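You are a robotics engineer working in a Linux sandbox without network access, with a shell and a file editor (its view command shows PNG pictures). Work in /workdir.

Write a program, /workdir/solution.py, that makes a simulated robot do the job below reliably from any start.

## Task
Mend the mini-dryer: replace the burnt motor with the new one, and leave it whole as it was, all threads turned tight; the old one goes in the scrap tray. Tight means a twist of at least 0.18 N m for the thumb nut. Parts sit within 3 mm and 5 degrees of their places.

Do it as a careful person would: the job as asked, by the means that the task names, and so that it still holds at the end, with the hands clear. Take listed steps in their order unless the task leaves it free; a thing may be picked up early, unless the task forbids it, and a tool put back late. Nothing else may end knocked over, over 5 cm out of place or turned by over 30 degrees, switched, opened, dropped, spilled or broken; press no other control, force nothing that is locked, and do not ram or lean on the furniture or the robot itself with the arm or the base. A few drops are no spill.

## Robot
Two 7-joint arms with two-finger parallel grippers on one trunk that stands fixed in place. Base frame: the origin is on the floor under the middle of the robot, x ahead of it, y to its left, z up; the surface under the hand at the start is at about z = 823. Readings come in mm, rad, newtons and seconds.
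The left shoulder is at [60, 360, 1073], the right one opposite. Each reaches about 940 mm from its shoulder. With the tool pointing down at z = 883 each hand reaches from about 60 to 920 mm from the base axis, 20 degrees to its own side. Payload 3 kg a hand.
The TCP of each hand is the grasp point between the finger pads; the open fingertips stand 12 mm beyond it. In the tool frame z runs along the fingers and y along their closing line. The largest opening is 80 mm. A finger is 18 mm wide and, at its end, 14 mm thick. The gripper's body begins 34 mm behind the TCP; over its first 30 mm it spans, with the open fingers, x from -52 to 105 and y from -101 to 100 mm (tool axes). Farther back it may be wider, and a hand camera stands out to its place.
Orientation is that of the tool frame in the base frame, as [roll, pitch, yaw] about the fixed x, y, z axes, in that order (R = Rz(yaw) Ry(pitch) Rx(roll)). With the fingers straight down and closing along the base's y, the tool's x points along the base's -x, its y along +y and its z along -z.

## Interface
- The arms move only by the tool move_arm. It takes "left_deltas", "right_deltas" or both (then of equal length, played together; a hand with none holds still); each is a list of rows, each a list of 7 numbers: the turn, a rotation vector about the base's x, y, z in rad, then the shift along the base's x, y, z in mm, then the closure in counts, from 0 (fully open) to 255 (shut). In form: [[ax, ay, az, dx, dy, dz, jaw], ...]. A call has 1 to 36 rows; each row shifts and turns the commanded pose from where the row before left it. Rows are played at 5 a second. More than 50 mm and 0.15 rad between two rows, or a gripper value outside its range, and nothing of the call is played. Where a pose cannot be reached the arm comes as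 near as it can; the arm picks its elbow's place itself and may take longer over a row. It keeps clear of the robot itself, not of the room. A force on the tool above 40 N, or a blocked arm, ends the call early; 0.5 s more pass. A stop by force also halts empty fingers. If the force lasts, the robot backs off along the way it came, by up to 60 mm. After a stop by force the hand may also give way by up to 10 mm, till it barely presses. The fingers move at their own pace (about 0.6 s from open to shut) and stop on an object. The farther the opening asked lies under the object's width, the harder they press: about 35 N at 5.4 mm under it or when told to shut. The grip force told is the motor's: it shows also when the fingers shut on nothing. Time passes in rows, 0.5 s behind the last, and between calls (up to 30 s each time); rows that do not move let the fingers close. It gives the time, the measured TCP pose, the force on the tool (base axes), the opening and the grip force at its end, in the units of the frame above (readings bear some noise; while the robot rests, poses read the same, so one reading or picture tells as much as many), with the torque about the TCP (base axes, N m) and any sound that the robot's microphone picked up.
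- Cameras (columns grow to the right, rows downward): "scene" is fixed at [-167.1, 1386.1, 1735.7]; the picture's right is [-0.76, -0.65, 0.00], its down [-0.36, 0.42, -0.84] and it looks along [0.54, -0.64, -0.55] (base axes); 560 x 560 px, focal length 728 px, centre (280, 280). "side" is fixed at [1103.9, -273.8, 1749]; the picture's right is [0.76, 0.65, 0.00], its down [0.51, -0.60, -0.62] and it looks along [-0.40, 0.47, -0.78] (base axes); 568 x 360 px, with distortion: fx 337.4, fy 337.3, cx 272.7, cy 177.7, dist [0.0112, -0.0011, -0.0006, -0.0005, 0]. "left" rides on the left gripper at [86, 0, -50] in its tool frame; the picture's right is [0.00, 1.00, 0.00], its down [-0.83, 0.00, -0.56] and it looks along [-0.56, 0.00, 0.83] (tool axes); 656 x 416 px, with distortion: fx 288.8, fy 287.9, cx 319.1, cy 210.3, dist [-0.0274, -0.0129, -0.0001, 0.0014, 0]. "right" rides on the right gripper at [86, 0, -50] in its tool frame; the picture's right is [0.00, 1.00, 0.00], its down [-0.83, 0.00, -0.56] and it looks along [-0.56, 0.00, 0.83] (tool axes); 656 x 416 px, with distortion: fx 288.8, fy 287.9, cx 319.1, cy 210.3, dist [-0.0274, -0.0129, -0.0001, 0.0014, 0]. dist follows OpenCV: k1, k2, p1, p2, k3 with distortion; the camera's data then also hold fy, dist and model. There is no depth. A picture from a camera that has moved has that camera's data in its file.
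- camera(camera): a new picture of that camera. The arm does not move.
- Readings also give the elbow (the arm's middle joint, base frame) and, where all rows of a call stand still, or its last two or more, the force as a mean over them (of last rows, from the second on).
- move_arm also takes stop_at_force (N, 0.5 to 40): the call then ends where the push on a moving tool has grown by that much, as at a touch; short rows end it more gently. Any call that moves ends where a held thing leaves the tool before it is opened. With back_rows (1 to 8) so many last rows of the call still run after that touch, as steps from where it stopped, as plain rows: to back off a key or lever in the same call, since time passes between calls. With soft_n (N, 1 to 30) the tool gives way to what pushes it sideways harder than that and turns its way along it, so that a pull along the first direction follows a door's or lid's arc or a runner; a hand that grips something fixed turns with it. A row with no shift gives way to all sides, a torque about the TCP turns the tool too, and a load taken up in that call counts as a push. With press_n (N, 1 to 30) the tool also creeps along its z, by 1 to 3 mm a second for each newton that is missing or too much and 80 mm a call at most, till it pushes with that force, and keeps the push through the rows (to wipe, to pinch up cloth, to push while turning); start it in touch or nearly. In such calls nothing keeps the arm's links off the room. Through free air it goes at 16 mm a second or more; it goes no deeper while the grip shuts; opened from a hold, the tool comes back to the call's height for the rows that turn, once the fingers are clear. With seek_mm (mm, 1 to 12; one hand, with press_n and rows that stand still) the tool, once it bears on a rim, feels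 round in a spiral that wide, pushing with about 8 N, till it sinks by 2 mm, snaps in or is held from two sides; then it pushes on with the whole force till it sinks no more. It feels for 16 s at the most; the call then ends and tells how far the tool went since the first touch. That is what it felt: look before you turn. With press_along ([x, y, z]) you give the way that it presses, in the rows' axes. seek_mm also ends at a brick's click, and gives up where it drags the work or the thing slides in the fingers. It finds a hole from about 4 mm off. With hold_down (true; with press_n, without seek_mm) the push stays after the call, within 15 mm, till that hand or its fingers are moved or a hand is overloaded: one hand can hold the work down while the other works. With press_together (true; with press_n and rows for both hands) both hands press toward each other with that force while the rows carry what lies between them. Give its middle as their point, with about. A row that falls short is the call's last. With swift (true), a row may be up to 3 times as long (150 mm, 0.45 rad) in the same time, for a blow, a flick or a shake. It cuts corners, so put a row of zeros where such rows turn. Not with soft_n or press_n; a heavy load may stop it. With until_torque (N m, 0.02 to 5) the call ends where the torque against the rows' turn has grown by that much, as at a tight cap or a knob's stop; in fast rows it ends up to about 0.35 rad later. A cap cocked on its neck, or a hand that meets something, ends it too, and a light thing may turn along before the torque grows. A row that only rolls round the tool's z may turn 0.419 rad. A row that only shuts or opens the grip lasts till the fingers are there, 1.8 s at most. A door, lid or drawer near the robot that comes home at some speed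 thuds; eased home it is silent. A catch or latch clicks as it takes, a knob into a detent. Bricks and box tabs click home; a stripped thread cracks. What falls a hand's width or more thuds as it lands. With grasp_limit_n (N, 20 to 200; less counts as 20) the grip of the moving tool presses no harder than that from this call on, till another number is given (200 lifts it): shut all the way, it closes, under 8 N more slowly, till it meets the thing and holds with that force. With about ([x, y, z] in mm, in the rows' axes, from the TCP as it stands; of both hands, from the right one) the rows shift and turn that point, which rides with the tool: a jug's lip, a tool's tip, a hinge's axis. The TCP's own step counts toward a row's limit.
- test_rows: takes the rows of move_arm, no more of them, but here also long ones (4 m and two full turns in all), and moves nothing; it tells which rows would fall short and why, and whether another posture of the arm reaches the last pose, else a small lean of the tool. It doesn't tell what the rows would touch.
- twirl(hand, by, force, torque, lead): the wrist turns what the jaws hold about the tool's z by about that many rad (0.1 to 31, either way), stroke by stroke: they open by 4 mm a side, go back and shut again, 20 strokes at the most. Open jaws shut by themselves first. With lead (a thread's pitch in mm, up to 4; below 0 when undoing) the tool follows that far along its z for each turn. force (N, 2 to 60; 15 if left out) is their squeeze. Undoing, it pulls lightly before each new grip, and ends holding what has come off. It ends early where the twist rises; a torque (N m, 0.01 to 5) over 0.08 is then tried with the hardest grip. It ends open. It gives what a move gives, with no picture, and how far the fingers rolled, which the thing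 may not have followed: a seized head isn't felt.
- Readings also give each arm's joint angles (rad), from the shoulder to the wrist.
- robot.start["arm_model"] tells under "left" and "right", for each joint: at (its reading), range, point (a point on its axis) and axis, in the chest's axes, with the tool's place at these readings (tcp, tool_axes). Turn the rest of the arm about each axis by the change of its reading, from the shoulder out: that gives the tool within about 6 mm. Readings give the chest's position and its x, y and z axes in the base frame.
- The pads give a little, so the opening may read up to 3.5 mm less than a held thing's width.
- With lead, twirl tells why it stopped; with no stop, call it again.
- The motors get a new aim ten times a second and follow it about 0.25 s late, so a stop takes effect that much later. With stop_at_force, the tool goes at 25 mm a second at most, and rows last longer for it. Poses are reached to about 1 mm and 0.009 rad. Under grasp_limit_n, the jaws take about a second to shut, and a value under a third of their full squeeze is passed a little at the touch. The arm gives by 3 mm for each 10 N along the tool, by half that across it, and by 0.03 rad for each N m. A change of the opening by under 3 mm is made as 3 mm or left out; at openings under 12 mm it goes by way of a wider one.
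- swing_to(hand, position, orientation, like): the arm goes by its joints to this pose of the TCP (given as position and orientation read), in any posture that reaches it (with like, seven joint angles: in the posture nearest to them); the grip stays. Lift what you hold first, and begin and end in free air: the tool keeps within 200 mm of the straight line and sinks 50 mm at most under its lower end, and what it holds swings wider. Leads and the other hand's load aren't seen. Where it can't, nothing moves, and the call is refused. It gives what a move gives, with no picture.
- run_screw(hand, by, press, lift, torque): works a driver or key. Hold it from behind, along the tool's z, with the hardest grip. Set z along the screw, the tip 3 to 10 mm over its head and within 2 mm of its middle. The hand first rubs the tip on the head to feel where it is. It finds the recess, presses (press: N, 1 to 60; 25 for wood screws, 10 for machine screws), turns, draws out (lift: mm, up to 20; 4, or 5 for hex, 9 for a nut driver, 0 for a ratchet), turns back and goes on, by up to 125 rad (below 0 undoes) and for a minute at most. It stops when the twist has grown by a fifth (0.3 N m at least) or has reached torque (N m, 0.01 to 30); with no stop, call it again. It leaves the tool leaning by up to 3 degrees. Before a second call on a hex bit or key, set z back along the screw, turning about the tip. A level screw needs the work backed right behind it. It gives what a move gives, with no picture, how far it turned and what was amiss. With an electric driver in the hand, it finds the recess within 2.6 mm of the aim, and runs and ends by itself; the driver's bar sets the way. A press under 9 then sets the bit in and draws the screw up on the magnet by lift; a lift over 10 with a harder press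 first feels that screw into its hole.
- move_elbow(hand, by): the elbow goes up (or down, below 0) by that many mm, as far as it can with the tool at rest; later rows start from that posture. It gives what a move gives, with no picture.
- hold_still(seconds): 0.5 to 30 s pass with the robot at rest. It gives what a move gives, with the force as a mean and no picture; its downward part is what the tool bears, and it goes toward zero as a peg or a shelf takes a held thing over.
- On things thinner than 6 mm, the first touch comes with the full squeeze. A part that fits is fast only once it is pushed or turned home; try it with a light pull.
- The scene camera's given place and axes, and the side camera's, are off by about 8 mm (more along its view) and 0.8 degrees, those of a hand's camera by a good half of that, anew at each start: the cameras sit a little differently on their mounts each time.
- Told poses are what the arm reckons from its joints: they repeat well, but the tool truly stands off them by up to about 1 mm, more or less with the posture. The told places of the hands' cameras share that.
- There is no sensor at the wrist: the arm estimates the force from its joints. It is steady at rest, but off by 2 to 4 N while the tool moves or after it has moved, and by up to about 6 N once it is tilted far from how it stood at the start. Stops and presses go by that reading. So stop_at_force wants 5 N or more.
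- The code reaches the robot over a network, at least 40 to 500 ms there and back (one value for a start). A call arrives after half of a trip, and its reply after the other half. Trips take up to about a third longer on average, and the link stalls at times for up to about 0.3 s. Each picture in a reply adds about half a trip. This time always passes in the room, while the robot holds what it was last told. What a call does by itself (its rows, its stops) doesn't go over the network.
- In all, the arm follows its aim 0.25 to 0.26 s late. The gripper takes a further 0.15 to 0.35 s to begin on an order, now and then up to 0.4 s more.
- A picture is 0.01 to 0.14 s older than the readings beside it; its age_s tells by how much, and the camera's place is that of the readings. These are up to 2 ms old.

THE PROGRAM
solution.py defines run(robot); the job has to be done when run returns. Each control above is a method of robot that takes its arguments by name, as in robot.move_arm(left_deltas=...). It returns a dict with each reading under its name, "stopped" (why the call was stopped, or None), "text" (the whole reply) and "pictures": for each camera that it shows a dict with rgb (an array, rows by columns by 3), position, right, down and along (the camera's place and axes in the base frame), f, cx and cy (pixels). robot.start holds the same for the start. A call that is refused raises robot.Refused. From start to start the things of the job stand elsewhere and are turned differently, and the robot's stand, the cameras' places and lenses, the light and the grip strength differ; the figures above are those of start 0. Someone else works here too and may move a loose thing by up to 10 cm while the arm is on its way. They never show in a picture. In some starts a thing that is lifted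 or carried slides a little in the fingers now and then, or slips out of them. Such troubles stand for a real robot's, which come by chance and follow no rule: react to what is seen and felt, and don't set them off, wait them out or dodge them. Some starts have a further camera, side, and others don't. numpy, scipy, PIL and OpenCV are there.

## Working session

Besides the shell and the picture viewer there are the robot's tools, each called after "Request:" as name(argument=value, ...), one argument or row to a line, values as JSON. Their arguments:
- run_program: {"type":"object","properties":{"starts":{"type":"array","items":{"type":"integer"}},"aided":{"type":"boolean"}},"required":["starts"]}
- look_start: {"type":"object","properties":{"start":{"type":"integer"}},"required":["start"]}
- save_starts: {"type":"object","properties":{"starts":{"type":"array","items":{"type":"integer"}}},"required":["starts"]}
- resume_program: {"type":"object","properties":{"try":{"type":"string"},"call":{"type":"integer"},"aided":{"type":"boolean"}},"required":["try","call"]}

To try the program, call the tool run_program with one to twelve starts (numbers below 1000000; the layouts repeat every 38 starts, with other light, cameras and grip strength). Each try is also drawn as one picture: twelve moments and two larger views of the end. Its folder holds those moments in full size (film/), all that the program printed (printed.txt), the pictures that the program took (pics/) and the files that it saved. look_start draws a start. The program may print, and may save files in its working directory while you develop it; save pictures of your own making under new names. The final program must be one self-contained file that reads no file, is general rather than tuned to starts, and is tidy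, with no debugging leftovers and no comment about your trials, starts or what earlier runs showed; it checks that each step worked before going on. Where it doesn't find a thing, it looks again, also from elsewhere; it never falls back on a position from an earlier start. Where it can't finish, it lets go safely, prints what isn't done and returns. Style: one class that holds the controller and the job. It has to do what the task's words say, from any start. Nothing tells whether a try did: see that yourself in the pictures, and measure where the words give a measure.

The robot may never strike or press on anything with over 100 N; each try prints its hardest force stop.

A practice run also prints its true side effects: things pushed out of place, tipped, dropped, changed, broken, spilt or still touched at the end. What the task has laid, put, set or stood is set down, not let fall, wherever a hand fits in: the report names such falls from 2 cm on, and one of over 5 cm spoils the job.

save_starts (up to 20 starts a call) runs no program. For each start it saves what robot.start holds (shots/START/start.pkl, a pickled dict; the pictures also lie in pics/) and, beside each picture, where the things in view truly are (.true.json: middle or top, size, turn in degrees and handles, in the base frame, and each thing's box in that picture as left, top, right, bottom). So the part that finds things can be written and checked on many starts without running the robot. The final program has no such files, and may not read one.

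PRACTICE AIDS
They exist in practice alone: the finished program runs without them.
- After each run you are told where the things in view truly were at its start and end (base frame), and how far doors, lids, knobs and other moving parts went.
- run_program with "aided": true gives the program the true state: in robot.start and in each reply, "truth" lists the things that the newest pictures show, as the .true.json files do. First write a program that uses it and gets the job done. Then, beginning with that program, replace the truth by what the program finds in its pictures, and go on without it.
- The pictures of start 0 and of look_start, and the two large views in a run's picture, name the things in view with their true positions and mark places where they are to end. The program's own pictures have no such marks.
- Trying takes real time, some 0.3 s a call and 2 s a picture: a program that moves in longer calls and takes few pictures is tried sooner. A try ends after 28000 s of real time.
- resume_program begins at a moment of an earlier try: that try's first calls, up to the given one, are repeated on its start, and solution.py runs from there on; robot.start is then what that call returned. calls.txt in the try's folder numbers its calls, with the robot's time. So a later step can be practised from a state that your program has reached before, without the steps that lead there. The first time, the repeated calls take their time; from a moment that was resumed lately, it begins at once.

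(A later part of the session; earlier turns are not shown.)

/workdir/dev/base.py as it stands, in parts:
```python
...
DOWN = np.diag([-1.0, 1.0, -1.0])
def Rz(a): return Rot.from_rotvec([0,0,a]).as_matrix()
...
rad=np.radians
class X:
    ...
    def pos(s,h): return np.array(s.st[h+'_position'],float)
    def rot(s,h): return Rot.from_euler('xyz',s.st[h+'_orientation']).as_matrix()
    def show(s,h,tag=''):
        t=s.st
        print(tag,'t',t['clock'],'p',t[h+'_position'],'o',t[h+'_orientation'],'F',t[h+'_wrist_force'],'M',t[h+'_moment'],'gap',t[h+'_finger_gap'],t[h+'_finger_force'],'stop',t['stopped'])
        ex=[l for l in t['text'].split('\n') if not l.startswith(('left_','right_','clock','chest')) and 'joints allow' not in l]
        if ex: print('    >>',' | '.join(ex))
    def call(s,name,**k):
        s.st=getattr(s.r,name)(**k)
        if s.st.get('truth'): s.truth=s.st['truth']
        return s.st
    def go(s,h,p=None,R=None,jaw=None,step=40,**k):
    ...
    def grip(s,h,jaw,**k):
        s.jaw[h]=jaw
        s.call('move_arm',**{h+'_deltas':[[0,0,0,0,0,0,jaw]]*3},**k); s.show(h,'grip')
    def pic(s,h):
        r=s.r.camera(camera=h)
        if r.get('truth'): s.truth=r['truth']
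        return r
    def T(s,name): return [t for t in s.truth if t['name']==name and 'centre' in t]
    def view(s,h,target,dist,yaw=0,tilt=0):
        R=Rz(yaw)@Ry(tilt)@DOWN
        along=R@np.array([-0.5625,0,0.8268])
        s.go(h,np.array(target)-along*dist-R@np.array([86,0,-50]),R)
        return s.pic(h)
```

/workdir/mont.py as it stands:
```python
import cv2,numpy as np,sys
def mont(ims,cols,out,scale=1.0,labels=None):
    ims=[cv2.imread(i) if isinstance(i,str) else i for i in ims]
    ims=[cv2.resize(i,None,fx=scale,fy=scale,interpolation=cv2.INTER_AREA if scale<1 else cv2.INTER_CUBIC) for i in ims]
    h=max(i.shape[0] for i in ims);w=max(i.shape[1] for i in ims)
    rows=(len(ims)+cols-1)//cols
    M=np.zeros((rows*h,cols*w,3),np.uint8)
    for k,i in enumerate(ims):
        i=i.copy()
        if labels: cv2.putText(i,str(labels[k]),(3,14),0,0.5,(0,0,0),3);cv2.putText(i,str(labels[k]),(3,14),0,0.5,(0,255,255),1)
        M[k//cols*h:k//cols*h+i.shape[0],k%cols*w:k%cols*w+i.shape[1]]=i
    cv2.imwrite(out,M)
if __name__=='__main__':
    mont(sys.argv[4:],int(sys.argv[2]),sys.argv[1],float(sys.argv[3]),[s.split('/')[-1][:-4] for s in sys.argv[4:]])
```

Request:
resume_program(
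  try="004_start0",
  call=20,
  aided=true,
)

```text
start 0: the program ran to its end; ended at 252 s after 8 calls; force stops 0; side effects: dryer nut0 is still touched; picture: runs/005_start0/film.png
truly, at the start (base frame, mm): dryer housing middle [685.0, 132.0, 888.0], turned -47.0 degrees; new motor middle [703.0, 469.0, 867.0], turned -123.0 degrees; intake grille middle [709.0, 110.0, 946.0], turned -47.0 degrees; thumb nut middle [658.0, 164.0, 949.0], turned -47.0 degrees; thumb nut middle [759.0, 56.0, 949.0], turned -47.0 degrees; scrap tray top [709.0, -148.0, 827.0], turned -91.0 degrees; scrap tray middle [709.0, -148.0, 838.0], turned -91.0 degrees; magenta tub middle [755.0, -313.0, 900.0], turned -88.0 degrees; dog toothbrush middle [633.0, -423.0, 905.0], turned -101.0 degrees; clear jar middle [642.0, -427.0, 909.0], turned -98.0 degrees; spare part board middle [703.0, 469.0, 829.0], turned -123.0 degrees
truly, at the end (base frame, mm): dryer housing middle [684.0, 133.0, 888.0], turned -47.0 degrees; new motor middle [703.0, 469.0, 867.0], turned -123.0 degrees; intake grille middle [708.0, 110.0, 946.0], turned -47.0 degrees; thumb nut middle [678.0, 165.0, 1006.0], turned -117.0 degrees; thumb nut middle [759.0, 56.0, 949.0], turned -47.0 degrees; scrap tray top [709.0, -148.0, 827.0], turned -91.0 degrees; chip reader button middle [911.0, 96.0, 853.0], slid to -0.0 (shut 0.0, open 4.0); scrap tray middle [709.0, -148.0, 838.0], turned -91.0 degrees; bow dish middle [905.0, 274.0, 841.0], turned -88.0 degrees; chip reader middle [914.0, 15.0, 836.0], turned -88.0 degrees; spare part board middle [703.0, 469.0, 829.0], turned -123.0 degrees; ribbon drawer middle [793.0, 1.0, 688.0], slid to 0.0 (shut 0.0, open 328.0); magenta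 tub middle [755.0, -313.0, 900.0], turned -88.0 degrees; slicker release button middle [909.0, 460.0, 855.0], slid to -0.0 (shut 0.0, open 4.0); comb drawer middle [778.0, 424.0, 688.0], slid to 0.0 (shut 0.0, open 328.0); nail grinder switch middle [1043.0, 327.0, 864.0], turned to -0.0 degrees (shut 0.0, open 50.0)
truly, parts that move: chip reader button slides from 0 (shut) to 4 (open) mm: -0 at the start, -0 to -0 on the way, -0 at the end; ribbon drawer slides from 0 (shut) to 328 (open) mm: 0 at the start, 0 to 0 on the way, 0 at the end; comb drawer slides from 0 (shut) to 328 (open) mm: 0 at the start, 0 to 0 on the way, 0 at the end; slicker release button slides from 0 (shut) to 4 (open) mm: -0 at the start, -0 to -0 on the way, -0 at the end; nail grinder switch turns from 0 (shut) to 50 (open) degrees: -0 at the start, -0 to -0 on the way, -0 at the end
twirl t 243.1 p [657.4, 163.6, 963.9] o [3.138, 0.011, -1.585] F [-1.1, 0.1, -0.8] M [-0.14, 0.0, -0.06] gap 26.7 19.9 stop it has come off its thread and is still held
    >> fingers rolled: -13.09 | strokes: 5 | stopped: it has come off its thread and is still held
   T [('dryer hou', [684.0, 133.0, 888.0], -47.0, 0), ('intake gr', [708.0, 110.0, 946.0], -47.0, 0), ('thumb nut', [657.0, 164.0, 961.0], -28.0, 0), ('thumb nut', [759.0, 56.0, 949.0], -47.0, 0)]
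go t 245.5 p [657.2, 163.6, 1003.5] o [3.138, 0.011, -1.585] F [-1.1, 1.2, -0.1] M [-0.32, -0.04, 0.15] gap 26.4 34.2 stop None
   T [('dryer hou', [684.0, 133.0, 888.0], -47.0, 0), ('intake gr', [708.0, 110.0, 946.0], -47.0, 0), ('thumb nut', [657.0, 165.0, 1000.0], -28.0, 0), ('thumb nut', [759.0, 56.0, 949.0], -47.0, 0)]
go t 248.7 p [678.0, 163.4, 1009.6] o [3.138, 0.002, -3.135] F [-1.5, -0.5, 0.1] M [0.08, -0.18, 0.03] gap 26.4 34.1 stop None
   T [('dryer hou', [684.0, 133.0, 888.0], -47.0, 0), ('intake gr', [708.0, 110.0, 946.0], -47.0, 0), ('thumb nut', [678.0, 164.0, 1006.0], -116.0, 1), ('thumb nut', [759.0, 56.0, 949.0], -47.0, 0)]
go t 251.9 p [623.5, 13.8, 1054.0] o [-3.14, 0.786, -1.916] F [-0.9, -1.4, -2.2] M [0.16, -0.15, -0.2] gap 80.1 0.1 stop None
```

```bash
cd /workdir; ls runs/005_start0/pics/*.png; python3 mont.py /tmp/a.png 2 1.3 $(ls runs/005_start0/pics/*.png | tail -2)
```

```text
runs/005_start0/pics/030_left.png
runs/005_start0/pics/033_left.png
runs/005_start0/pics/035_left.png
runs/005_start0/pics/037_left.png
runs/005_start0/pics/039_right.png
```

View /tmp/a.png

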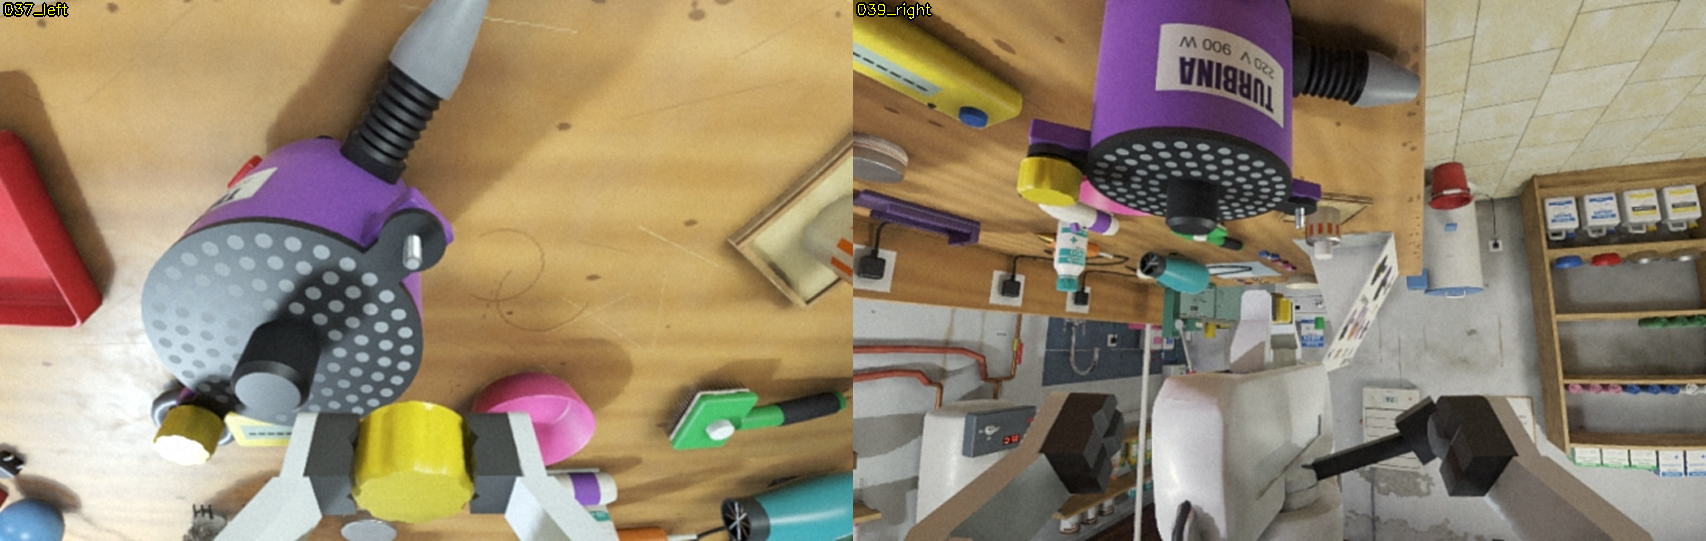

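```bash
cd /workdir; cat runs/005_start0/calls.txt | tail -4; cat > dev/e2.py <<'E'
def run(robot):
    x=X(robot); x.jaw['left']=255
    def tr():
        x.pic('left')
        print('   T',[(t['name'],t['centre'],t.get('size'),t['yaw'],t['tilt'],t['foot_top_z']) for t in x.truth if any(k in t['name'] for k in('nut','housing','grille','burnt','ring','foam','filter'))])
    x.go('right',[450,-400,1200],DOWN)
    x.go('left',[740,290,1010],DOWN)
    x.go('left',[740,290,850],DOWN)
    x.go('left',[740,290,825],DOWN,step=2,stop_at_force=5)
    x.grip('left',120)
    x.go('left',[740,290,1010],DOWN)
    x.go('left',[759,56,1010],DOWN)
    x.go('left',[759,56,953],DOWN,step=15)
    for i in range(4):
        x.call('twirl',hand='left',by=-31,force=20,lead=-1); x.show('left','twirl')
        if x.st['left_finger_force']>3: break
    else: return
    x.jaw['left']=255
    x.go('left',x.pos('left')+[0,0,40],step=5,stop_at_force=10)
    if x.st['stopped']: return
    x.go('left',[790,330,1010],DOWN)
    x.go('left',[790,330,850],DOWN)
    x.go('left',[790,330,825],DOWN,step=2,stop_at_force=5)
    x.grip('left',120)
    x.go('left',[790,330,1010],DOWN)
    x.go('left',[708,110,1010],DOWN)
    tr()
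    g=np.array(x.T('intake grille')[0]['centre'])
    x.go('left',[g[0],g[1],955],DOWN,step=15)
    x.grip('left',255)
    x.go('left',x.pos('left')+[0,0,50],step=5,stop_at_force=10)
    if x.st['stopped']: return
    tr()
    x.go('left',[640,320,1010],DOWN)
    x.go('left',[640,320,870],DOWN)
    x.go('left',[640,320,835],DOWN,step=2,stop_at_force=5)
    x.grip('left',0)
    x.go('left',[640,320,1010],DOWN)
    tr()
    x.view('left',[g[0],g[1],920],170)
    x.view('left',[g[0],g[1],920],170,0,rad(25))
    tr()
E
cat dev/base.py dev/e2.py > solution.py
```

```text
25 248.7 s move_arm
26 248.8 s camera
27 251.9 s move_arm
28 252.0 s camera
```

Request:
resume_program(
  try="005_start0",
  call=28,
  aided=true,
)

```text
start 0: the program ran to its end; ended at 496 s after 34 calls; force stops 0; side effects: none; picture: runs/006_start0/film.png
truly, at the start (base frame, mm): dryer housing middle [685.0, 132.0, 888.0], turned -47.0 degrees; new motor middle [703.0, 469.0, 867.0], turned -123.0 degrees; intake grille middle [709.0, 110.0, 946.0], turned -47.0 degrees; thumb nut middle [658.0, 164.0, 949.0], turned -47.0 degrees; thumb nut middle [759.0, 56.0, 949.0], turned -47.0 degrees; scrap tray top [709.0, -148.0, 827.0], turned -91.0 degrees; scrap tray middle [709.0, -148.0, 838.0], turned -91.0 degrees; magenta tub middle [755.0, -313.0, 900.0], turned -88.0 degrees; dog toothbrush middle [633.0, -423.0, 905.0], turned -101.0 degrees; clear jar middle [642.0, -427.0, 909.0], turned -98.0 degrees; spare part board middle [703.0, 469.0, 829.0], turned -123.0 degrees
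truly, at the end (base frame, mm): dryer housing middle [684.0, 133.0, 888.0], turned -47.0 degrees; new motor middle [703.0, 469.0, 867.0], turned -123.0 degrees; air filter middle [708.0, 110.0, 919.0], turned -47.0 degrees; intake grille middle [641.0, 320.0, 841.0], turned -47.0 degrees; thumb nut middle [740.0, 291.0, 832.0], turned -117.0 degrees; thumb nut middle [790.0, 331.0, 832.0], turned -59.0 degrees; burnt motor middle [708.0, 110.0, 894.0], turned -47.0 degrees; scrap tray top [709.0, -148.0, 827.0], turned -91.0 degrees; chip reader button middle [911.0, 96.0, 853.0], slid to -0.0 (shut 0.0, open 4.0); chip reader middle [914.0, 15.0, 836.0], turned -88.0 degrees; bow dish middle [905.0, 274.0, 841.0], turned -88.0 degrees; scrap tray middle [709.0, -148.0, 838.0], turned -91.0 degrees; dog toothbrush middle [633.0, -423.0, 905.0], turned -101.0 degrees; ribbon drawer middle [793.0, 1.0, 688.0], slid to 0.0 (shut 0.0, open 328.0); clear jar middle [642.0, -427.0, 909.0], turned -98.0 degrees; spare part board middle [703.0, 469.0, 829.0], turned -123.0 degrees
truly, parts that move: chip reader button slides from 0 (shut) to 4 (open) mm: -0 at the start, -0 to -0 on the way, -0 at the end; ribbon drawer slides from 0 (shut) to 328 (open) mm: 0 at the start, 0 to 0 on the way, 0 at the end; comb drawer slides from 0 (shut) to 328 (open) mm: 0 at the start, 0 to 0 on the way, 0 at the end; slicker release button slides from 0 (shut) to 4 (open) mm: -0 at the start, -0 to -0 on the way, -0 at the end; nail grinder switch turns from 0 (shut) to 50 (open) degrees: -0 at the start, -0 to -0 on the way, -0 at the end
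 19.0], -59.0, 0, [823.0, 842.0]), ('burnt motor', [708.0, 110.0, 894.0], [53.0, 53.0, 72.0], -47.0, 0, [858.0, 930.0])]
go t 483.7 p [639.8, 320.1, 1010.0] o [-3.142, 0.0, 3.14] F [-1.0, -0.4, -1.1] M [-0.11, -0.1, 0.2] gap 30.0 34.7 stop None
go t 485.1 p [640.7, 319.4, 870.9] o [3.14, 0.002, 3.14] F [-0.5, -0.4, 0.3] M [-0.27, 0.06, 0.1] gap 30.0 35.1 stop None
go t 488.3 p [640.7, 319.3, 849.8] o [-3.142, 0.0, 3.14] F [-1.2, 1.0, 0.7] M [-0.2, -0.01, 0.27] gap 30.0 35.2 stop stopped in row 13 (left hand): the force on the tool changed by as much as was asked; the commanded pose now lies on the row's line, as far along as the tool got
    >> stopped in row 13 (left hand): the force on the tool changed by as much as was asked; the commanded pose now lies on the row's line, as far along as the tool got
grip t 490.3 p [640.6, 319.3, 849.8] o [-3.142, 0.0, 3.14] F [-1.2, 0.9, 0.7] M [-0.17, 0.02, 0.27] gap 80.1 0.1 stop None
go t 491.9 p [640.0, 320.4, 1009.7] o [-3.142, 0.0, 3.14] F [-0.7, 0.0, -1.3] M [-0.31, 0.04, 0.06] gap 80.1 0.0 stop None
   T [('dryer housing', [684.0, 133.0, 888.0], [235.0, 122.0, 130.0], -47.0, 0, [823.0, 953.0]), ('air filter', [708.0, 110.0, 919.0], [58.0, 58.0, 22.0], -47.0, 0, [908.0, 930.0]), ('intake grille', [641.0, 320.0, 841.0], [172.0, 118.0, 37.0], -47.0, 0, [823.0, 860.0]), ('thumb nut', [740.0, 291.0, 832.0], [28.0, 28.0, 19.0], -117.0, 0, [823.0, 842.0]), ('thumb nut', [790.0, 331.0, 832.0], [28.0, 28.0, 19.0], -59.0, 0, [823.0, 842.0]), ('burnt motor', [708.0, 110.0, 894.0], [53.0, 53.0, 72.0], -47.0, 0, [858.0, 930.0])]
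go t 494.0 p [698.6, 109.2, 1010.7] o [3.138, -0.003, -3.14] F [-0.6, -0.9, -0.2] M [0.07, 0.13, 0.21] gap 80.1 0.1 stop None
go t 495.9 p [730.0, 110.1, 1007.8] o [-3.136, -0.358, -3.138] F [-0.3, -1.1, 0.3] M [-0.06, 0.02, 0.04] gap 80.1 0.0 stop None
    >> left hand out of reach, approached as far as the arm can: row 4 (row 4: the arm is stretched; short by 7.0 mm and 0.07 rad)
   T [('dryer housing', [684.0, 133.0, 888.0], [235.0, 122.0, 130.0], -47.0, 0, [823.0, 953.0]), ('air filter', [708.0, 110.0, 919.0], [58.0, 58.0, 22.0], -47.0, 0, [908.0, 930.0]), ('intake grille', [641.0, 320.0, 841.0], [172.0, 118.0, 37.0], -47.0, 0, [823.0, 860.0]), ('thumb nut', [740.0, 291.0, 832.0], [28.0, 28.0, 19.0], -117.0, 0, [823.0, 842.0]), ('thumb nut', [790.0, 331.0, 832.0], [28.0, 28.0, 19.0], -59.0, 0, [823.0, 842.0]), ('burnt motor', [708.0, 110.0, 894.0], [53.0, 53.0, 72.0], -47.0, 0, [858.0, 930.0])]
```

```bash
cd /workdir; grep -v "  T " runs/006_start0/printed.txt | cut -c1-170 | sed -n '4,6p;10,16p;22,28p'; python3 mont.py /tmp/a.png 2 1.2 $(ls runs/006_start0/pics/*.png | tail -5 | sed 3d)
```

```text
go t 260.7 p [740.0, 290.1, 835.5] o [3.142, 0.002, 3.14] F [-0.8, 0.3, -0.6] M [-0.2, 0.0, 0.26] gap 26.4 34.4 stop stopped in row 10 (left hand): the force on the tool 
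    >> stopped in row 10 (left hand): the force on the tool changed by as much as was asked; the commanded pose now lies on the row's line, as far along as the tool got
grip t 262.3 p [740.0, 290.1, 835.5] o [3.142, 0.002, 3.14] F [-0.9, 0.3, -0.6] M [-0.19, -0.01, 0.26] gap 42.6 0.0 stop None
twirl t 338.5 p [758.5, 55.5, 955.3] o [-3.14, -0.011, -1.724] F [-0.7, 0.2, -0.4] M [-0.02, -0.1, 0.18] gap 43.2 0.0 stop None
    >> fingers rolled: -13.98 | strokes: 6
twirl t 415.1 p [758.3, 55.9, 958.0] o [-3.126, -0.011, -1.71] F [-0.9, -0.3, 0.0] M [-0.21, 0.1, 0.27] gap 42.0 0.0 stop None
    >> fingers rolled: -15.708 | strokes: 6
twirl t 461.1 p [758.6, 55.5, 964.0] o [-3.131, -0.007, -1.703] F [-1.2, 0.0, -0.7] M [-0.16, -0.08, 0.3] gap 27.0 20.3 stop it has come off its thread and is still held
    >> fingers rolled: -9.425 | strokes: 4 | stopped: it has come off its thread and is still held
go t 463.3 p [758.9, 56.1, 1004.5] o [-3.131, -0.007, -1.703] F [-0.2, -0.3, -1.1] M [-0.07, 0.02, 0.13] gap 26.7 34.7 stop None
go t 474.0 p [789.8, 330.5, 1009.8] o [-3.138, 0.0, -3.142] F [-0.7, -0.6, -1.0] M [-0.35, -0.1, 0.07] gap 42.6 0.0 stop None
go t 475.8 p [708.8, 109.2, 1010.2] o [-3.142, 0.002, -3.14] F [-0.3, -0.1, -1.5] M [-0.01, -0.13, 0.25] gap 42.6 0.0 stop None
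go t 477.4 p [707.4, 109.5, 954.8] o [-3.14, 0.002, -3.141] F [-1.3, -0.3, -0.2] M [-0.16, -0.12, 0.32] gap 42.6 0.1 stop None
grip t 479.0 p [707.4, 109.6, 954.7] o [-3.14, 0.002, -3.141] F [-1.3, 0.5, -0.1] M [-0.27, -0.17, 0.27] gap 30.0 35.2 stop None
go t 481.7 p [707.4, 109.8, 1004.6] o [-3.14, 0.0, -3.141] F [-1.2, 0.1, -0.9] M [-0.09, -0.11, 0.08] gap 30.0 34.7 stop None
go t 483.7 p [639.8, 320.1, 1010.0] o [-3.142, 0.0, 3.14] F [-1.0, -0.4, -1.1] M [-0.11, -0.1, 0.2] gap 30.0 34.7 stop None
go t 485.1 p [640.7, 319.4, 870.9] o [3.14, 0.002, 3.14] F [-0.5, -0.4, 0.3] M [-0.27, 0.06, 0.1] gap 30.0 35.1 stop None
```

View /tmp/a.png

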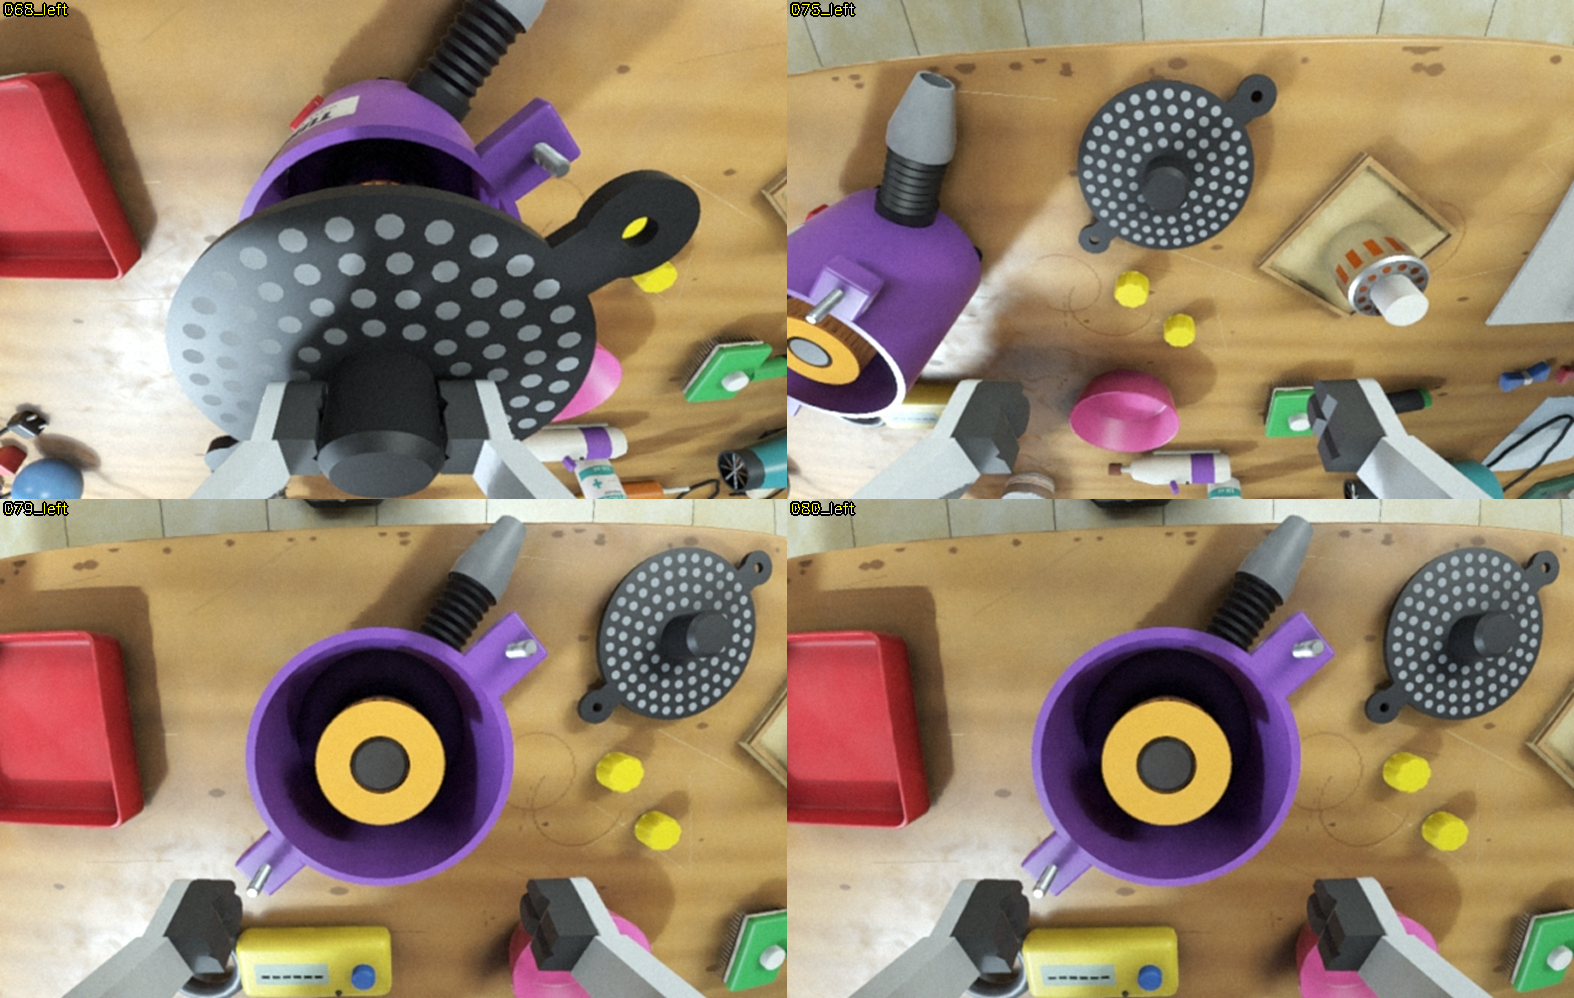

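```bash
cd /workdir; cat runs/006_start0/calls.txt | tail -1; sed -i "s/,'stop',t\['stopped'\])/)/" dev/base.py; cat >> dev/base.py <<'E'
    def tr(x,h='left'):
        x.pic(h)
        print('   T',[(t['name'][-6:],[int(v) for v in t['centre']],int(t['yaw']),t['tilt']) for t in x.truth if any(k in t['name'] for k in('nut','housing','grille','motor','filter'))])
def J(mm): return int(round(255*(1-mm/80)))
E
cat > dev/e2.py <<'E'
def run(robot):
    x=X(robot); L='left'
    x.go(L,[708,110,980],DOWN,jaw=J(68))
    x.go(L,[708,110,928],DOWN,step=5,stop_at_force=6)
    x.tr()
    x.grip(L,255,grasp_limit_n=20)
    x.grip(L,255)
    x.tr()
    x.go(L,x.pos(L)+[0,0,60],step=5,stop_at_force=12)
    if x.st['stopped']: return
    x.tr()
    x.go(L,[810,220,990],DOWN)
    x.go(L,[810,220,860],DOWN)
    x.go(L,[810,220,830],DOWN,step=2,stop_at_force=5)
    x.grip(L,0,grasp_limit_n=200)
    x.go(L,[810,220,990],DOWN)
    x.view(L,[708,110,920],170)
    x.view(L,[708,110,920],160,0,rad(20))
    x.go(L,[708,110,980],DOWN,jaw=J(45))
    x.go(L,[708,110,924],DOWN,step=5,stop_at_force=6)
    x.grip(L,255)
    x.tr()
    for i in range(4):
        x.go(L,x.pos(L)+[0,0,3],step=1,stop_at_force=25)
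    x.tr()
    x.go(L,[708,110,1030],step=5,stop_at_force=12)
    if x.st['stopped']: return
    x.tr()
    x.go(L,[600,0,1150],Rz(0)@Rot.from_rotvec([-1.2,0,0]).as_matrix()@DOWN)
    x.view('right',x.pos(L)+x.rot(L)[:,2]*60,200,rad(90),rad(-55))
    x.go('right',[450,-400,1200],DOWN)
    x.go(L,[600,0,1050],DOWN)
    x.go(L,[680,-120,1000],DOWN)
    x.go(L,[680,-120,910],DOWN)
    x.go(L,[680,-120,880],DOWN,step=2,stop_at_force=5)
    x.grip(L,0)
    x.go(L,[680,-120,1010],DOWN)
    x.view(L,[708,110,920],170)
    x.view(L,[708,110,920],160,0,rad(20))
    x.tr()
E
cat dev/base.py dev/e2.py > solution.py
```

```text
62 496.2 s camera
```

Request:
resume_program(
  try="006_start0",
  call=62,
  aided=true,
)

```text
start 0: the program ran to its end; ended at 561 s after 43 calls; force stops 0; side effects: none; picture: runs/007_start0/film.png
truly, at the start (base frame, mm): dryer housing middle [685.0, 132.0, 888.0], turned -47.0 degrees; new motor middle [703.0, 469.0, 867.0], turned -123.0 degrees; intake grille middle [709.0, 110.0, 946.0], turned -47.0 degrees; thumb nut middle [658.0, 164.0, 949.0], turned -47.0 degrees; thumb nut middle [759.0, 56.0, 949.0], turned -47.0 degrees; scrap tray top [709.0, -148.0, 827.0], turned -91.0 degrees; scrap tray middle [709.0, -148.0, 838.0], turned -91.0 degrees; magenta tub middle [755.0, -313.0, 900.0], turned -88.0 degrees; dog toothbrush middle [633.0, -423.0, 905.0], turned -101.0 degrees; clear jar middle [642.0, -427.0, 909.0], turned -98.0 degrees; spare part board middle [703.0, 469.0, 829.0], turned -123.0 degrees
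truly, at the end (base frame, mm): dryer housing middle [684.0, 133.0, 888.0], turned -47.0 degrees; new motor middle [703.0, 469.0, 867.0], turned -123.0 degrees; air filter middle [811.0, 220.0, 834.0], turned -47.0 degrees; intake grille middle [641.0, 320.0, 841.0], turned -47.0 degrees; thumb nut middle [740.0, 291.0, 832.0], turned -117.0 degrees; thumb nut middle [790.0, 331.0, 832.0], turned -59.0 degrees; burnt motor middle [681.0, -119.0, 863.0], turned -50.0 degrees; scrap tray top [709.0, -148.0, 827.0], turned -91.0 degrees; chip reader button middle [911.0, 96.0, 853.0], slid to -0.0 (shut 0.0, open 4.0); chip reader middle [914.0, 15.0, 836.0], turned -88.0 degrees; bow dish middle [905.0, 274.0, 841.0], turned -88.0 degrees; scrap tray middle [709.0, -148.0, 838.0], turned -91.0 degrees; dog toothbrush middle [633.0, -423.0, 905.0], turned -101.0 degrees; ribbon drawer middle [793.0, 1.0, 688.0], slid to 0.0 (shut 0.0, open 328.0); clear jar middle [642.0, -427.0, 909.0], turned -98.0 degrees; spare part board middle [703.0, 469.0, 829.0], turned -123.0 degrees
truly, parts that move: chip reader button slides from 0 (shut) to 4 (open) mm: -0 at the start, -0 to -0 on the way, -0 at the end; ribbon drawer slides from 0 (shut) to 328 (open) mm: 0 at the start, 0 to 0 on the way, 0 at the end; slicker release button slides from 0 (shut) to 4 (open) mm: -0 at the start, -0 to -0 on the way, -0 at the end; nail grinder switch turns from 0 (shut) to 50 (open) degrees: -0 at the start, -0 to -0 on the way, -0 at the end; comb drawer slides from 0 (shut) to 328 (open) mm: 0 at the start, 0 to 0 on the way, 0 at the end
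, 0.7, -3.3] M [-0.24, -0.18, 0.09] gap 25.8 35.1
go t 531.6 p [707.3, 109.0, 935.6] o [3.141, -0.002, -3.14] F [-0.8, 0.4, -4.3] M [-0.24, 0.1, 0.04] gap 25.8 35.0
   T [('ousing', [684, 133, 888], -47, 0), (' motor', [703, 469, 867], -123, 0), ('grille', [641, 320, 841], -47, 0), ('mb nut', [740, 291, 832], -117, 0), ('mb nut', [790, 331, 832], -59, 0), (' motor', [708, 110, 906], -47, 0)]
go t 536.2 p [707.4, 110.4, 1030.7] o [3.141, -0.002, -3.14] F [-1.4, 0.2, -5.0] M [-0.25, -0.07, 0.19] gap 25.8 34.8
   T [('ousing', [684, 133, 888], -47, 0), (' motor', [703, 469, 867], -123, 0), ('filter', [811, 220, 834], -47, 0), ('grille', [641, 320, 841], -47, 0), ('mb nut', [740, 291, 832], -117, 0), ('mb nut', [790, 331, 832], -59, 0), (' motor', [708, 111, 1001], -47, 0)]
go t 538.8 p [600.5, 0.1, 1150.3] o [-1.942, -0.002, -3.138] F [1.1, 0.0, 1.7] M [0.5, 0.62, -0.04] gap 25.8 35.4
go t 542.0 p [600.7, -165.5, 1173.3] o [-3.14, 0.96, -1.564] F [-1.5, -0.9, -1.9] M [0.0, -0.03, -0.4] gap 80.1 0.1
go t 545.5 p [449.5, -399.2, 1200.1] o [-3.142, 0.004, 3.138] F [0.7, 0.2, -1.3] M [-0.21, -0.13, -0.09] gap 80.1 0.0
go t 548.0 p [599.3, 0.3, 1050.6] o [-3.131, -0.005, -3.14] F [-1.8, -0.4, -3.3] M [-0.27, -0.11, 0.31] gap 25.5 34.9
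go t 549.5 p [679.7, -120.7, 1001.2] o [3.136, 0.003, 3.136] F [-0.5, -1.1, -1.9] M [-0.08, 0.03, 0.03] gap 25.5 35.0
go t 550.9 p [680.1, -119.8, 908.8] o [3.138, 0.002, -3.138] F [-0.8, 0.4, -4.5] M [-0.22, 0.17, 0.23] gap 25.5 34.8
go t 553.7 p [680.4, -119.7, 893.6] o [-3.14, -0.002, -3.138] F [-1.4, -0.9, -1.8] M [-0.12, -0.18, 0.17] gap 25.5 35.3
    >> stopped in row 11 (left hand): the force on the tool changed by as much as was asked; the commanded pose now lies on the row's line, as far along as the tool got
grip t 555.8 p [680.5, -119.9, 894.0] o [-3.14, 0.0, -3.138] F [-1.3, -0.7, 0.8] M [-0.08, -0.04, 0.05] gap 79.8 0.1
go t 557.0 p [679.5, -120.4, 1009.0] o [-3.14, 0.0, -3.138] F [-0.4, 0.0, -0.5] M [-0.1, -0.04, 0.21] gap 79.8 0.1
go t 558.8 p [698.4, 111.2, 1011.1] o [-3.136, 0.0, 3.135] F [-1.3, 1.0, 0.4] M [-0.24, -0.18, 0.27] gap 79.8 0.0
go t 560.5 p [732.3, 109.6, 998.5] o [3.133, -0.351, -3.14] F [-1.3, -0.8, 0.0] M [-0.03, 0.03, 0.16] gap 79.8 0.1
   T [('ousing', [684, 133, 888], -47, 0), (' motor', [703, 469, 867], -123, 0), ('filter', [811, 220, 834], -47, 0), ('grille', [641, 320, 841], -47, 0), ('mb nut', [740, 291, 832], -117, 0), ('mb nut', [790, 331, 832], -59, 0), (' motor', [681, -119, 863], -50, 0)]
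```

```bash
cd /workdir; grep -v "  T " runs/007_start0/printed.txt | cut -c1-130 | sed -n '2,10p;15,20p'; ls runs/007_start0/pics/*.png | wc -l; python3 mont.py /tmp/a.png 3 0.95 $(ls runs/007_start0/pics/*.png | sed -n '3p;4p;5p;6p;7p;9p;10p;11p;12p')
```

```text
go t 500.7 p [707.7, 109.8, 926.4] o [3.136, 0.003, 3.141] F [-0.8, -0.6, -0.2] M [-0.14, -0.11, 0.25] gap 68.1 0.0
grip t 503.1 p [707.7, 109.7, 926.7] o [3.136, 0.005, 3.141] F [-0.8, -0.5, 0.0] M [-0.15, -0.12, 0.26] gap 57.6 20.5
grip t 504.4 p [707.7, 109.7, 926.7] o [3.136, 0.005, 3.141] F [-0.8, -0.7, 0.0] M [-0.13, -0.12, 0.26] gap 57.6 20.4
go t 507.6 p [708.6, 109.7, 986.7] o [3.136, 0.005, 3.141] F [0.2, -0.5, -1.1] M [-0.21, 0.24, 0.16] gap 57.6 21.4
go t 509.3 p [809.9, 220.6, 990.7] o [-3.138, 0.005, 3.14] F [-0.8, -1.2, -1.1] M [-0.02, 0.16, 0.3] gap 57.6 20.5
go t 510.9 p [809.7, 220.1, 859.1] o [-3.138, -0.003, 3.14] F [-1.3, -0.1, -0.3] M [-0.13, 0.01, 0.27] gap 57.6 20.3
go t 514.0 p [810.5, 219.9, 841.6] o [3.14, -0.002, -3.135] F [-1.5, 0.7, -0.2] M [-0.12, -0.09, 0.07] gap 57.6 20.8
    >> stopped in row 13 (left hand): the force on the tool changed by as much as was asked; the commanded pose now lies on the ro
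grip t 515.6 p [810.5, 219.6, 841.7] o [-3.142, -0.002, -3.135] F [-1.4, 0.4, -0.6] M [-0.13, -0.07, 0.04] gap 80.1 0.0
go t 524.9 p [707.3, 109.3, 923.6] o [3.141, -0.002, -3.14] F [-0.6, -0.9, 0.8] M [-0.23, 0.02, 0.01] gap 45.0 0.0
grip t 526.5 p [707.4, 109.5, 923.7] o [-3.14, -0.002, -3.14] F [-0.8, -0.1, 0.5] M [-0.18, -0.08, 0.02] gap 25.8 34.6
go t 527.9 p [706.6, 108.7, 925.7] o [3.141, -0.002, -3.14] F [-0.7, 0.1, -3.7] M [-0.16, -0.09, 0.15] gap 25.8 35.0
go t 529.1 p [706.9, 108.8, 929.2] o [3.141, -0.002, -3.14] F [-1.4, 0.0, -3.5] M [-0.15, 0.09, 0.1] gap 25.8 35.0
go t 530.4 p [707.0, 108.9, 933.4] o [3.141, -0.002, -3.14] F [-2.1, 0.7, -3.3] M [-0.24, -0.18, 0.09] gap 25.8 35.1
go t 531.6 p [707.3, 109.0, 935.6] o [3.141, -0.002, -3.14] F [-0.8, 0.4, -4.3] M [-0.24, 0.1, 0.04] gap 25.8 35.0
13
```

View /tmp/a.png

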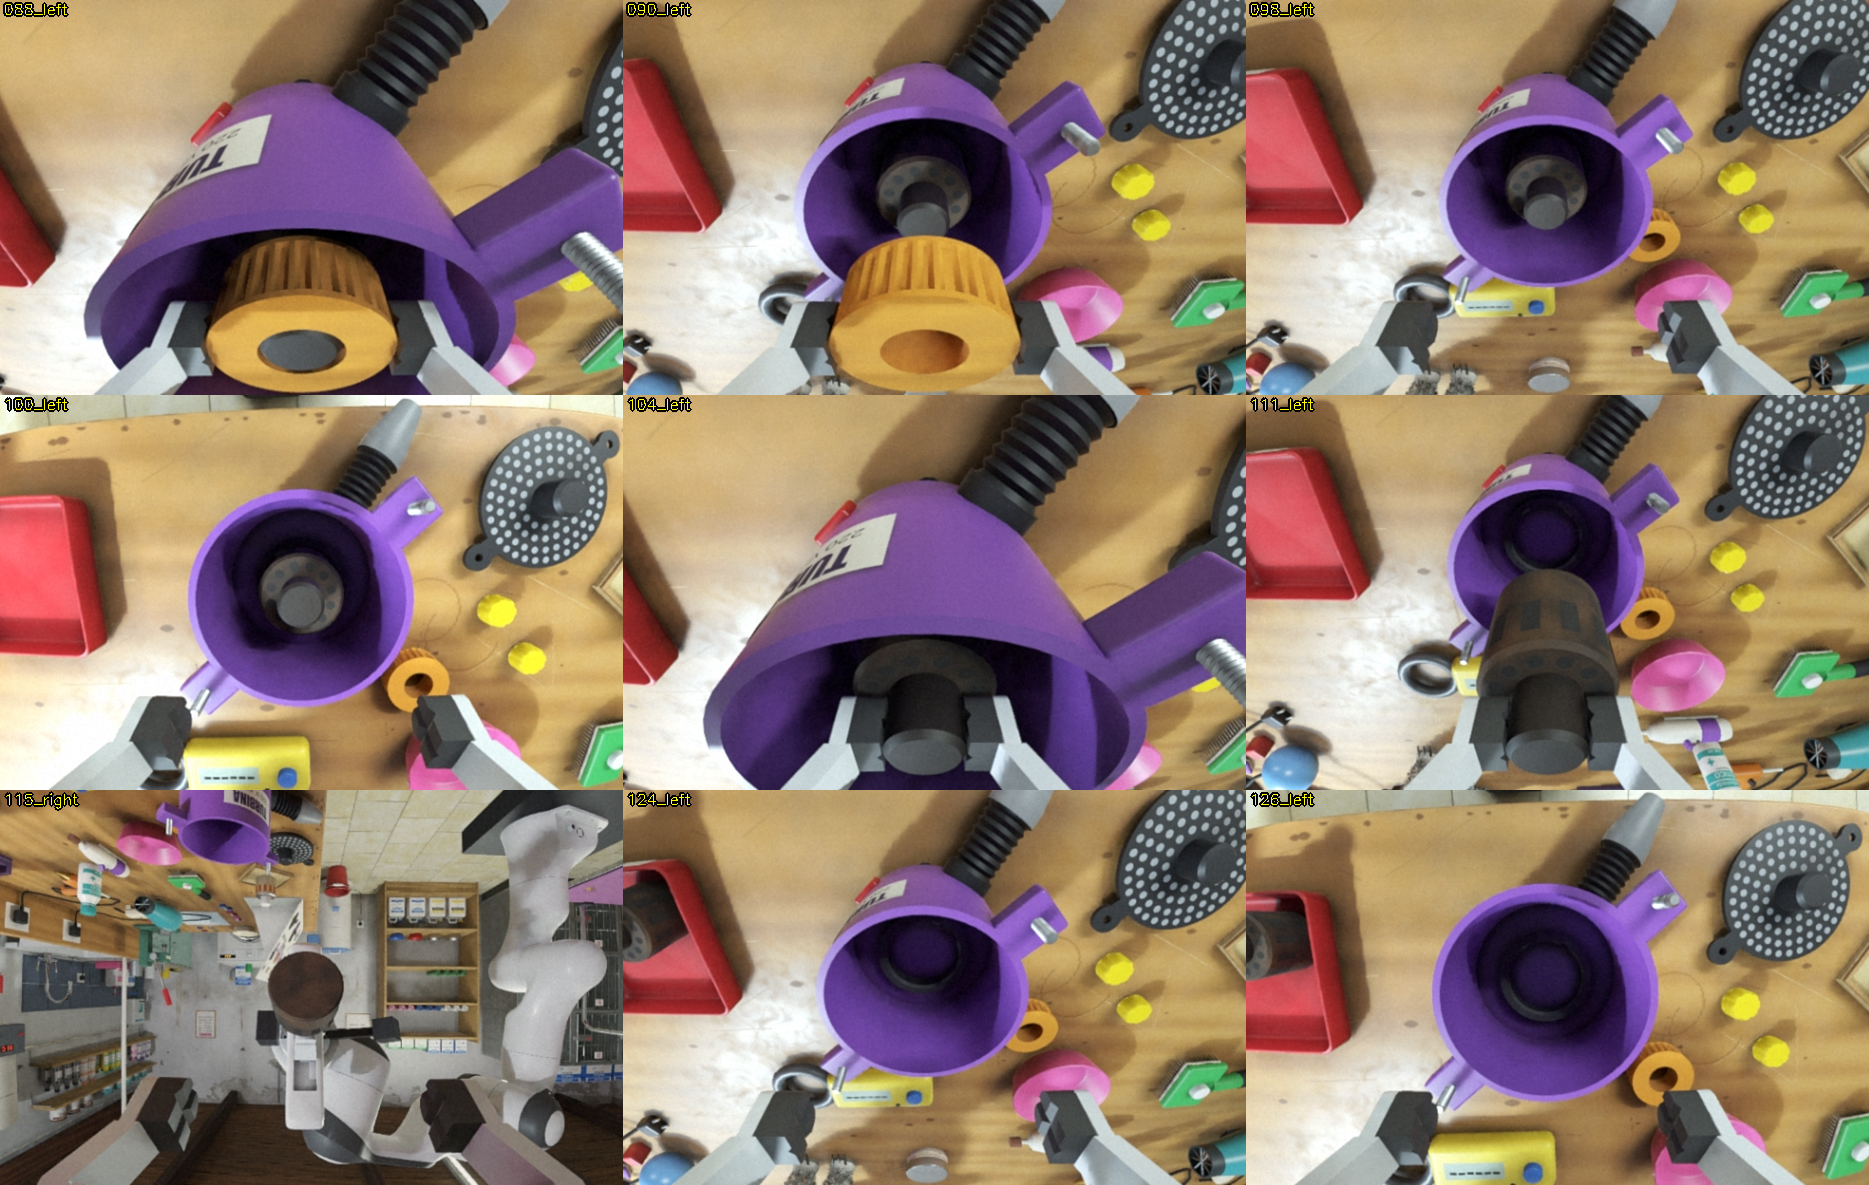

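```bash
cd /workdir; cat runs/007_start0/calls.txt | tail -1; sed -i "s/if ex: print('    >>',' | '.join(ex))/if ex: print('    >>',' | '.join(ex).replace('the force on the tool changed by as much as was asked; the commanded pose now lies on the row'+chr(39)+'s line, as far along as the tool got','F'))/" dev/base.py
cat > dev/e2.py <<'E'
def run(robot):
    x=X(robot); L='left'
    def quiet(*a,**k):
        sh=x.show; x.show=lambda *a:0; x.go(*a,**k); x.show=sh
    def probe(c,z0,z1,offs):
        for o in offs:
            quiet(L,[c[0],c[1]+o,z0],DOWN,step=10); quiet(L,[c[0],c[1]+o,z0],DOWN)
            print('off',o,end=' ')
            x.go(L,[c[0],c[1]+o,z1],DOWN,step=2,stop_at_force=6)
            if o: quiet(L,[c[0],c[1]+o,z0],DOWN,step=5)
    quiet(L,[703,469,1000],DOWN,jaw=J(45))
    quiet(L,[703,469,897],DOWN,step=15)
    x.grip(L,255)
    x.go(L,[703,469,1040],DOWN,step=15)
    quiet(L,[708,110,1040],DOWN)
    probe([708,110],960,918,[7,4,3,2,0])
    x.grip(L,J(45))
    quiet(L,[708,110,1000],DOWN,step=15)
    x.tr()
    quiet(L,[811,220,990],DOWN,jaw=0)
    quiet(L,[811,220,842],DOWN,step=15)
    x.grip(L,255,grasp_limit_n=20)
    quiet(L,[811,220,990],DOWN)
    quiet(L,[708,110,990],DOWN)
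    probe([708,110],958,920,[7,4,3,2,0])
    x.grip(L,J(68),grasp_limit_n=200)
    quiet(L,[708,110,1000],DOWN,step=15)
    x.tr()
    quiet(L,[641,320,1000],DOWN,jaw=J(50))
    quiet(L,[641,320,850],DOWN,step=15)
    x.grip(L,255)
    quiet(L,[641,320,1000],DOWN)
    quiet(L,[708,110,1000],DOWN)
    probe([708,110],985,950,[7,4,3,2,0])
    x.grip(L,J(45))
    quiet(L,[708,110,1000],DOWN,step=15)
    x.tr()
    quiet(L,[740,291,1000],DOWN)
    quiet(L,[740,291,838],DOWN,step=15)
    x.grip(L,255)
    quiet(L,[740,291,1000],DOWN)
    quiet(L,[657.5,164,1000],DOWN)
    probe([657.5,164],976,955,[6,4,3,2,1,0])
    x.tr()
    for i in range(4):
        x.call('twirl',hand='left',by=31,force=20,lead=1,torque=0.3); x.show('left','twirl')
        x.tr()
        if x.st['stopped']: break
E
cat dev/base.py dev/e2.py > solution.py
```

```text
105 560.8 s camera
```

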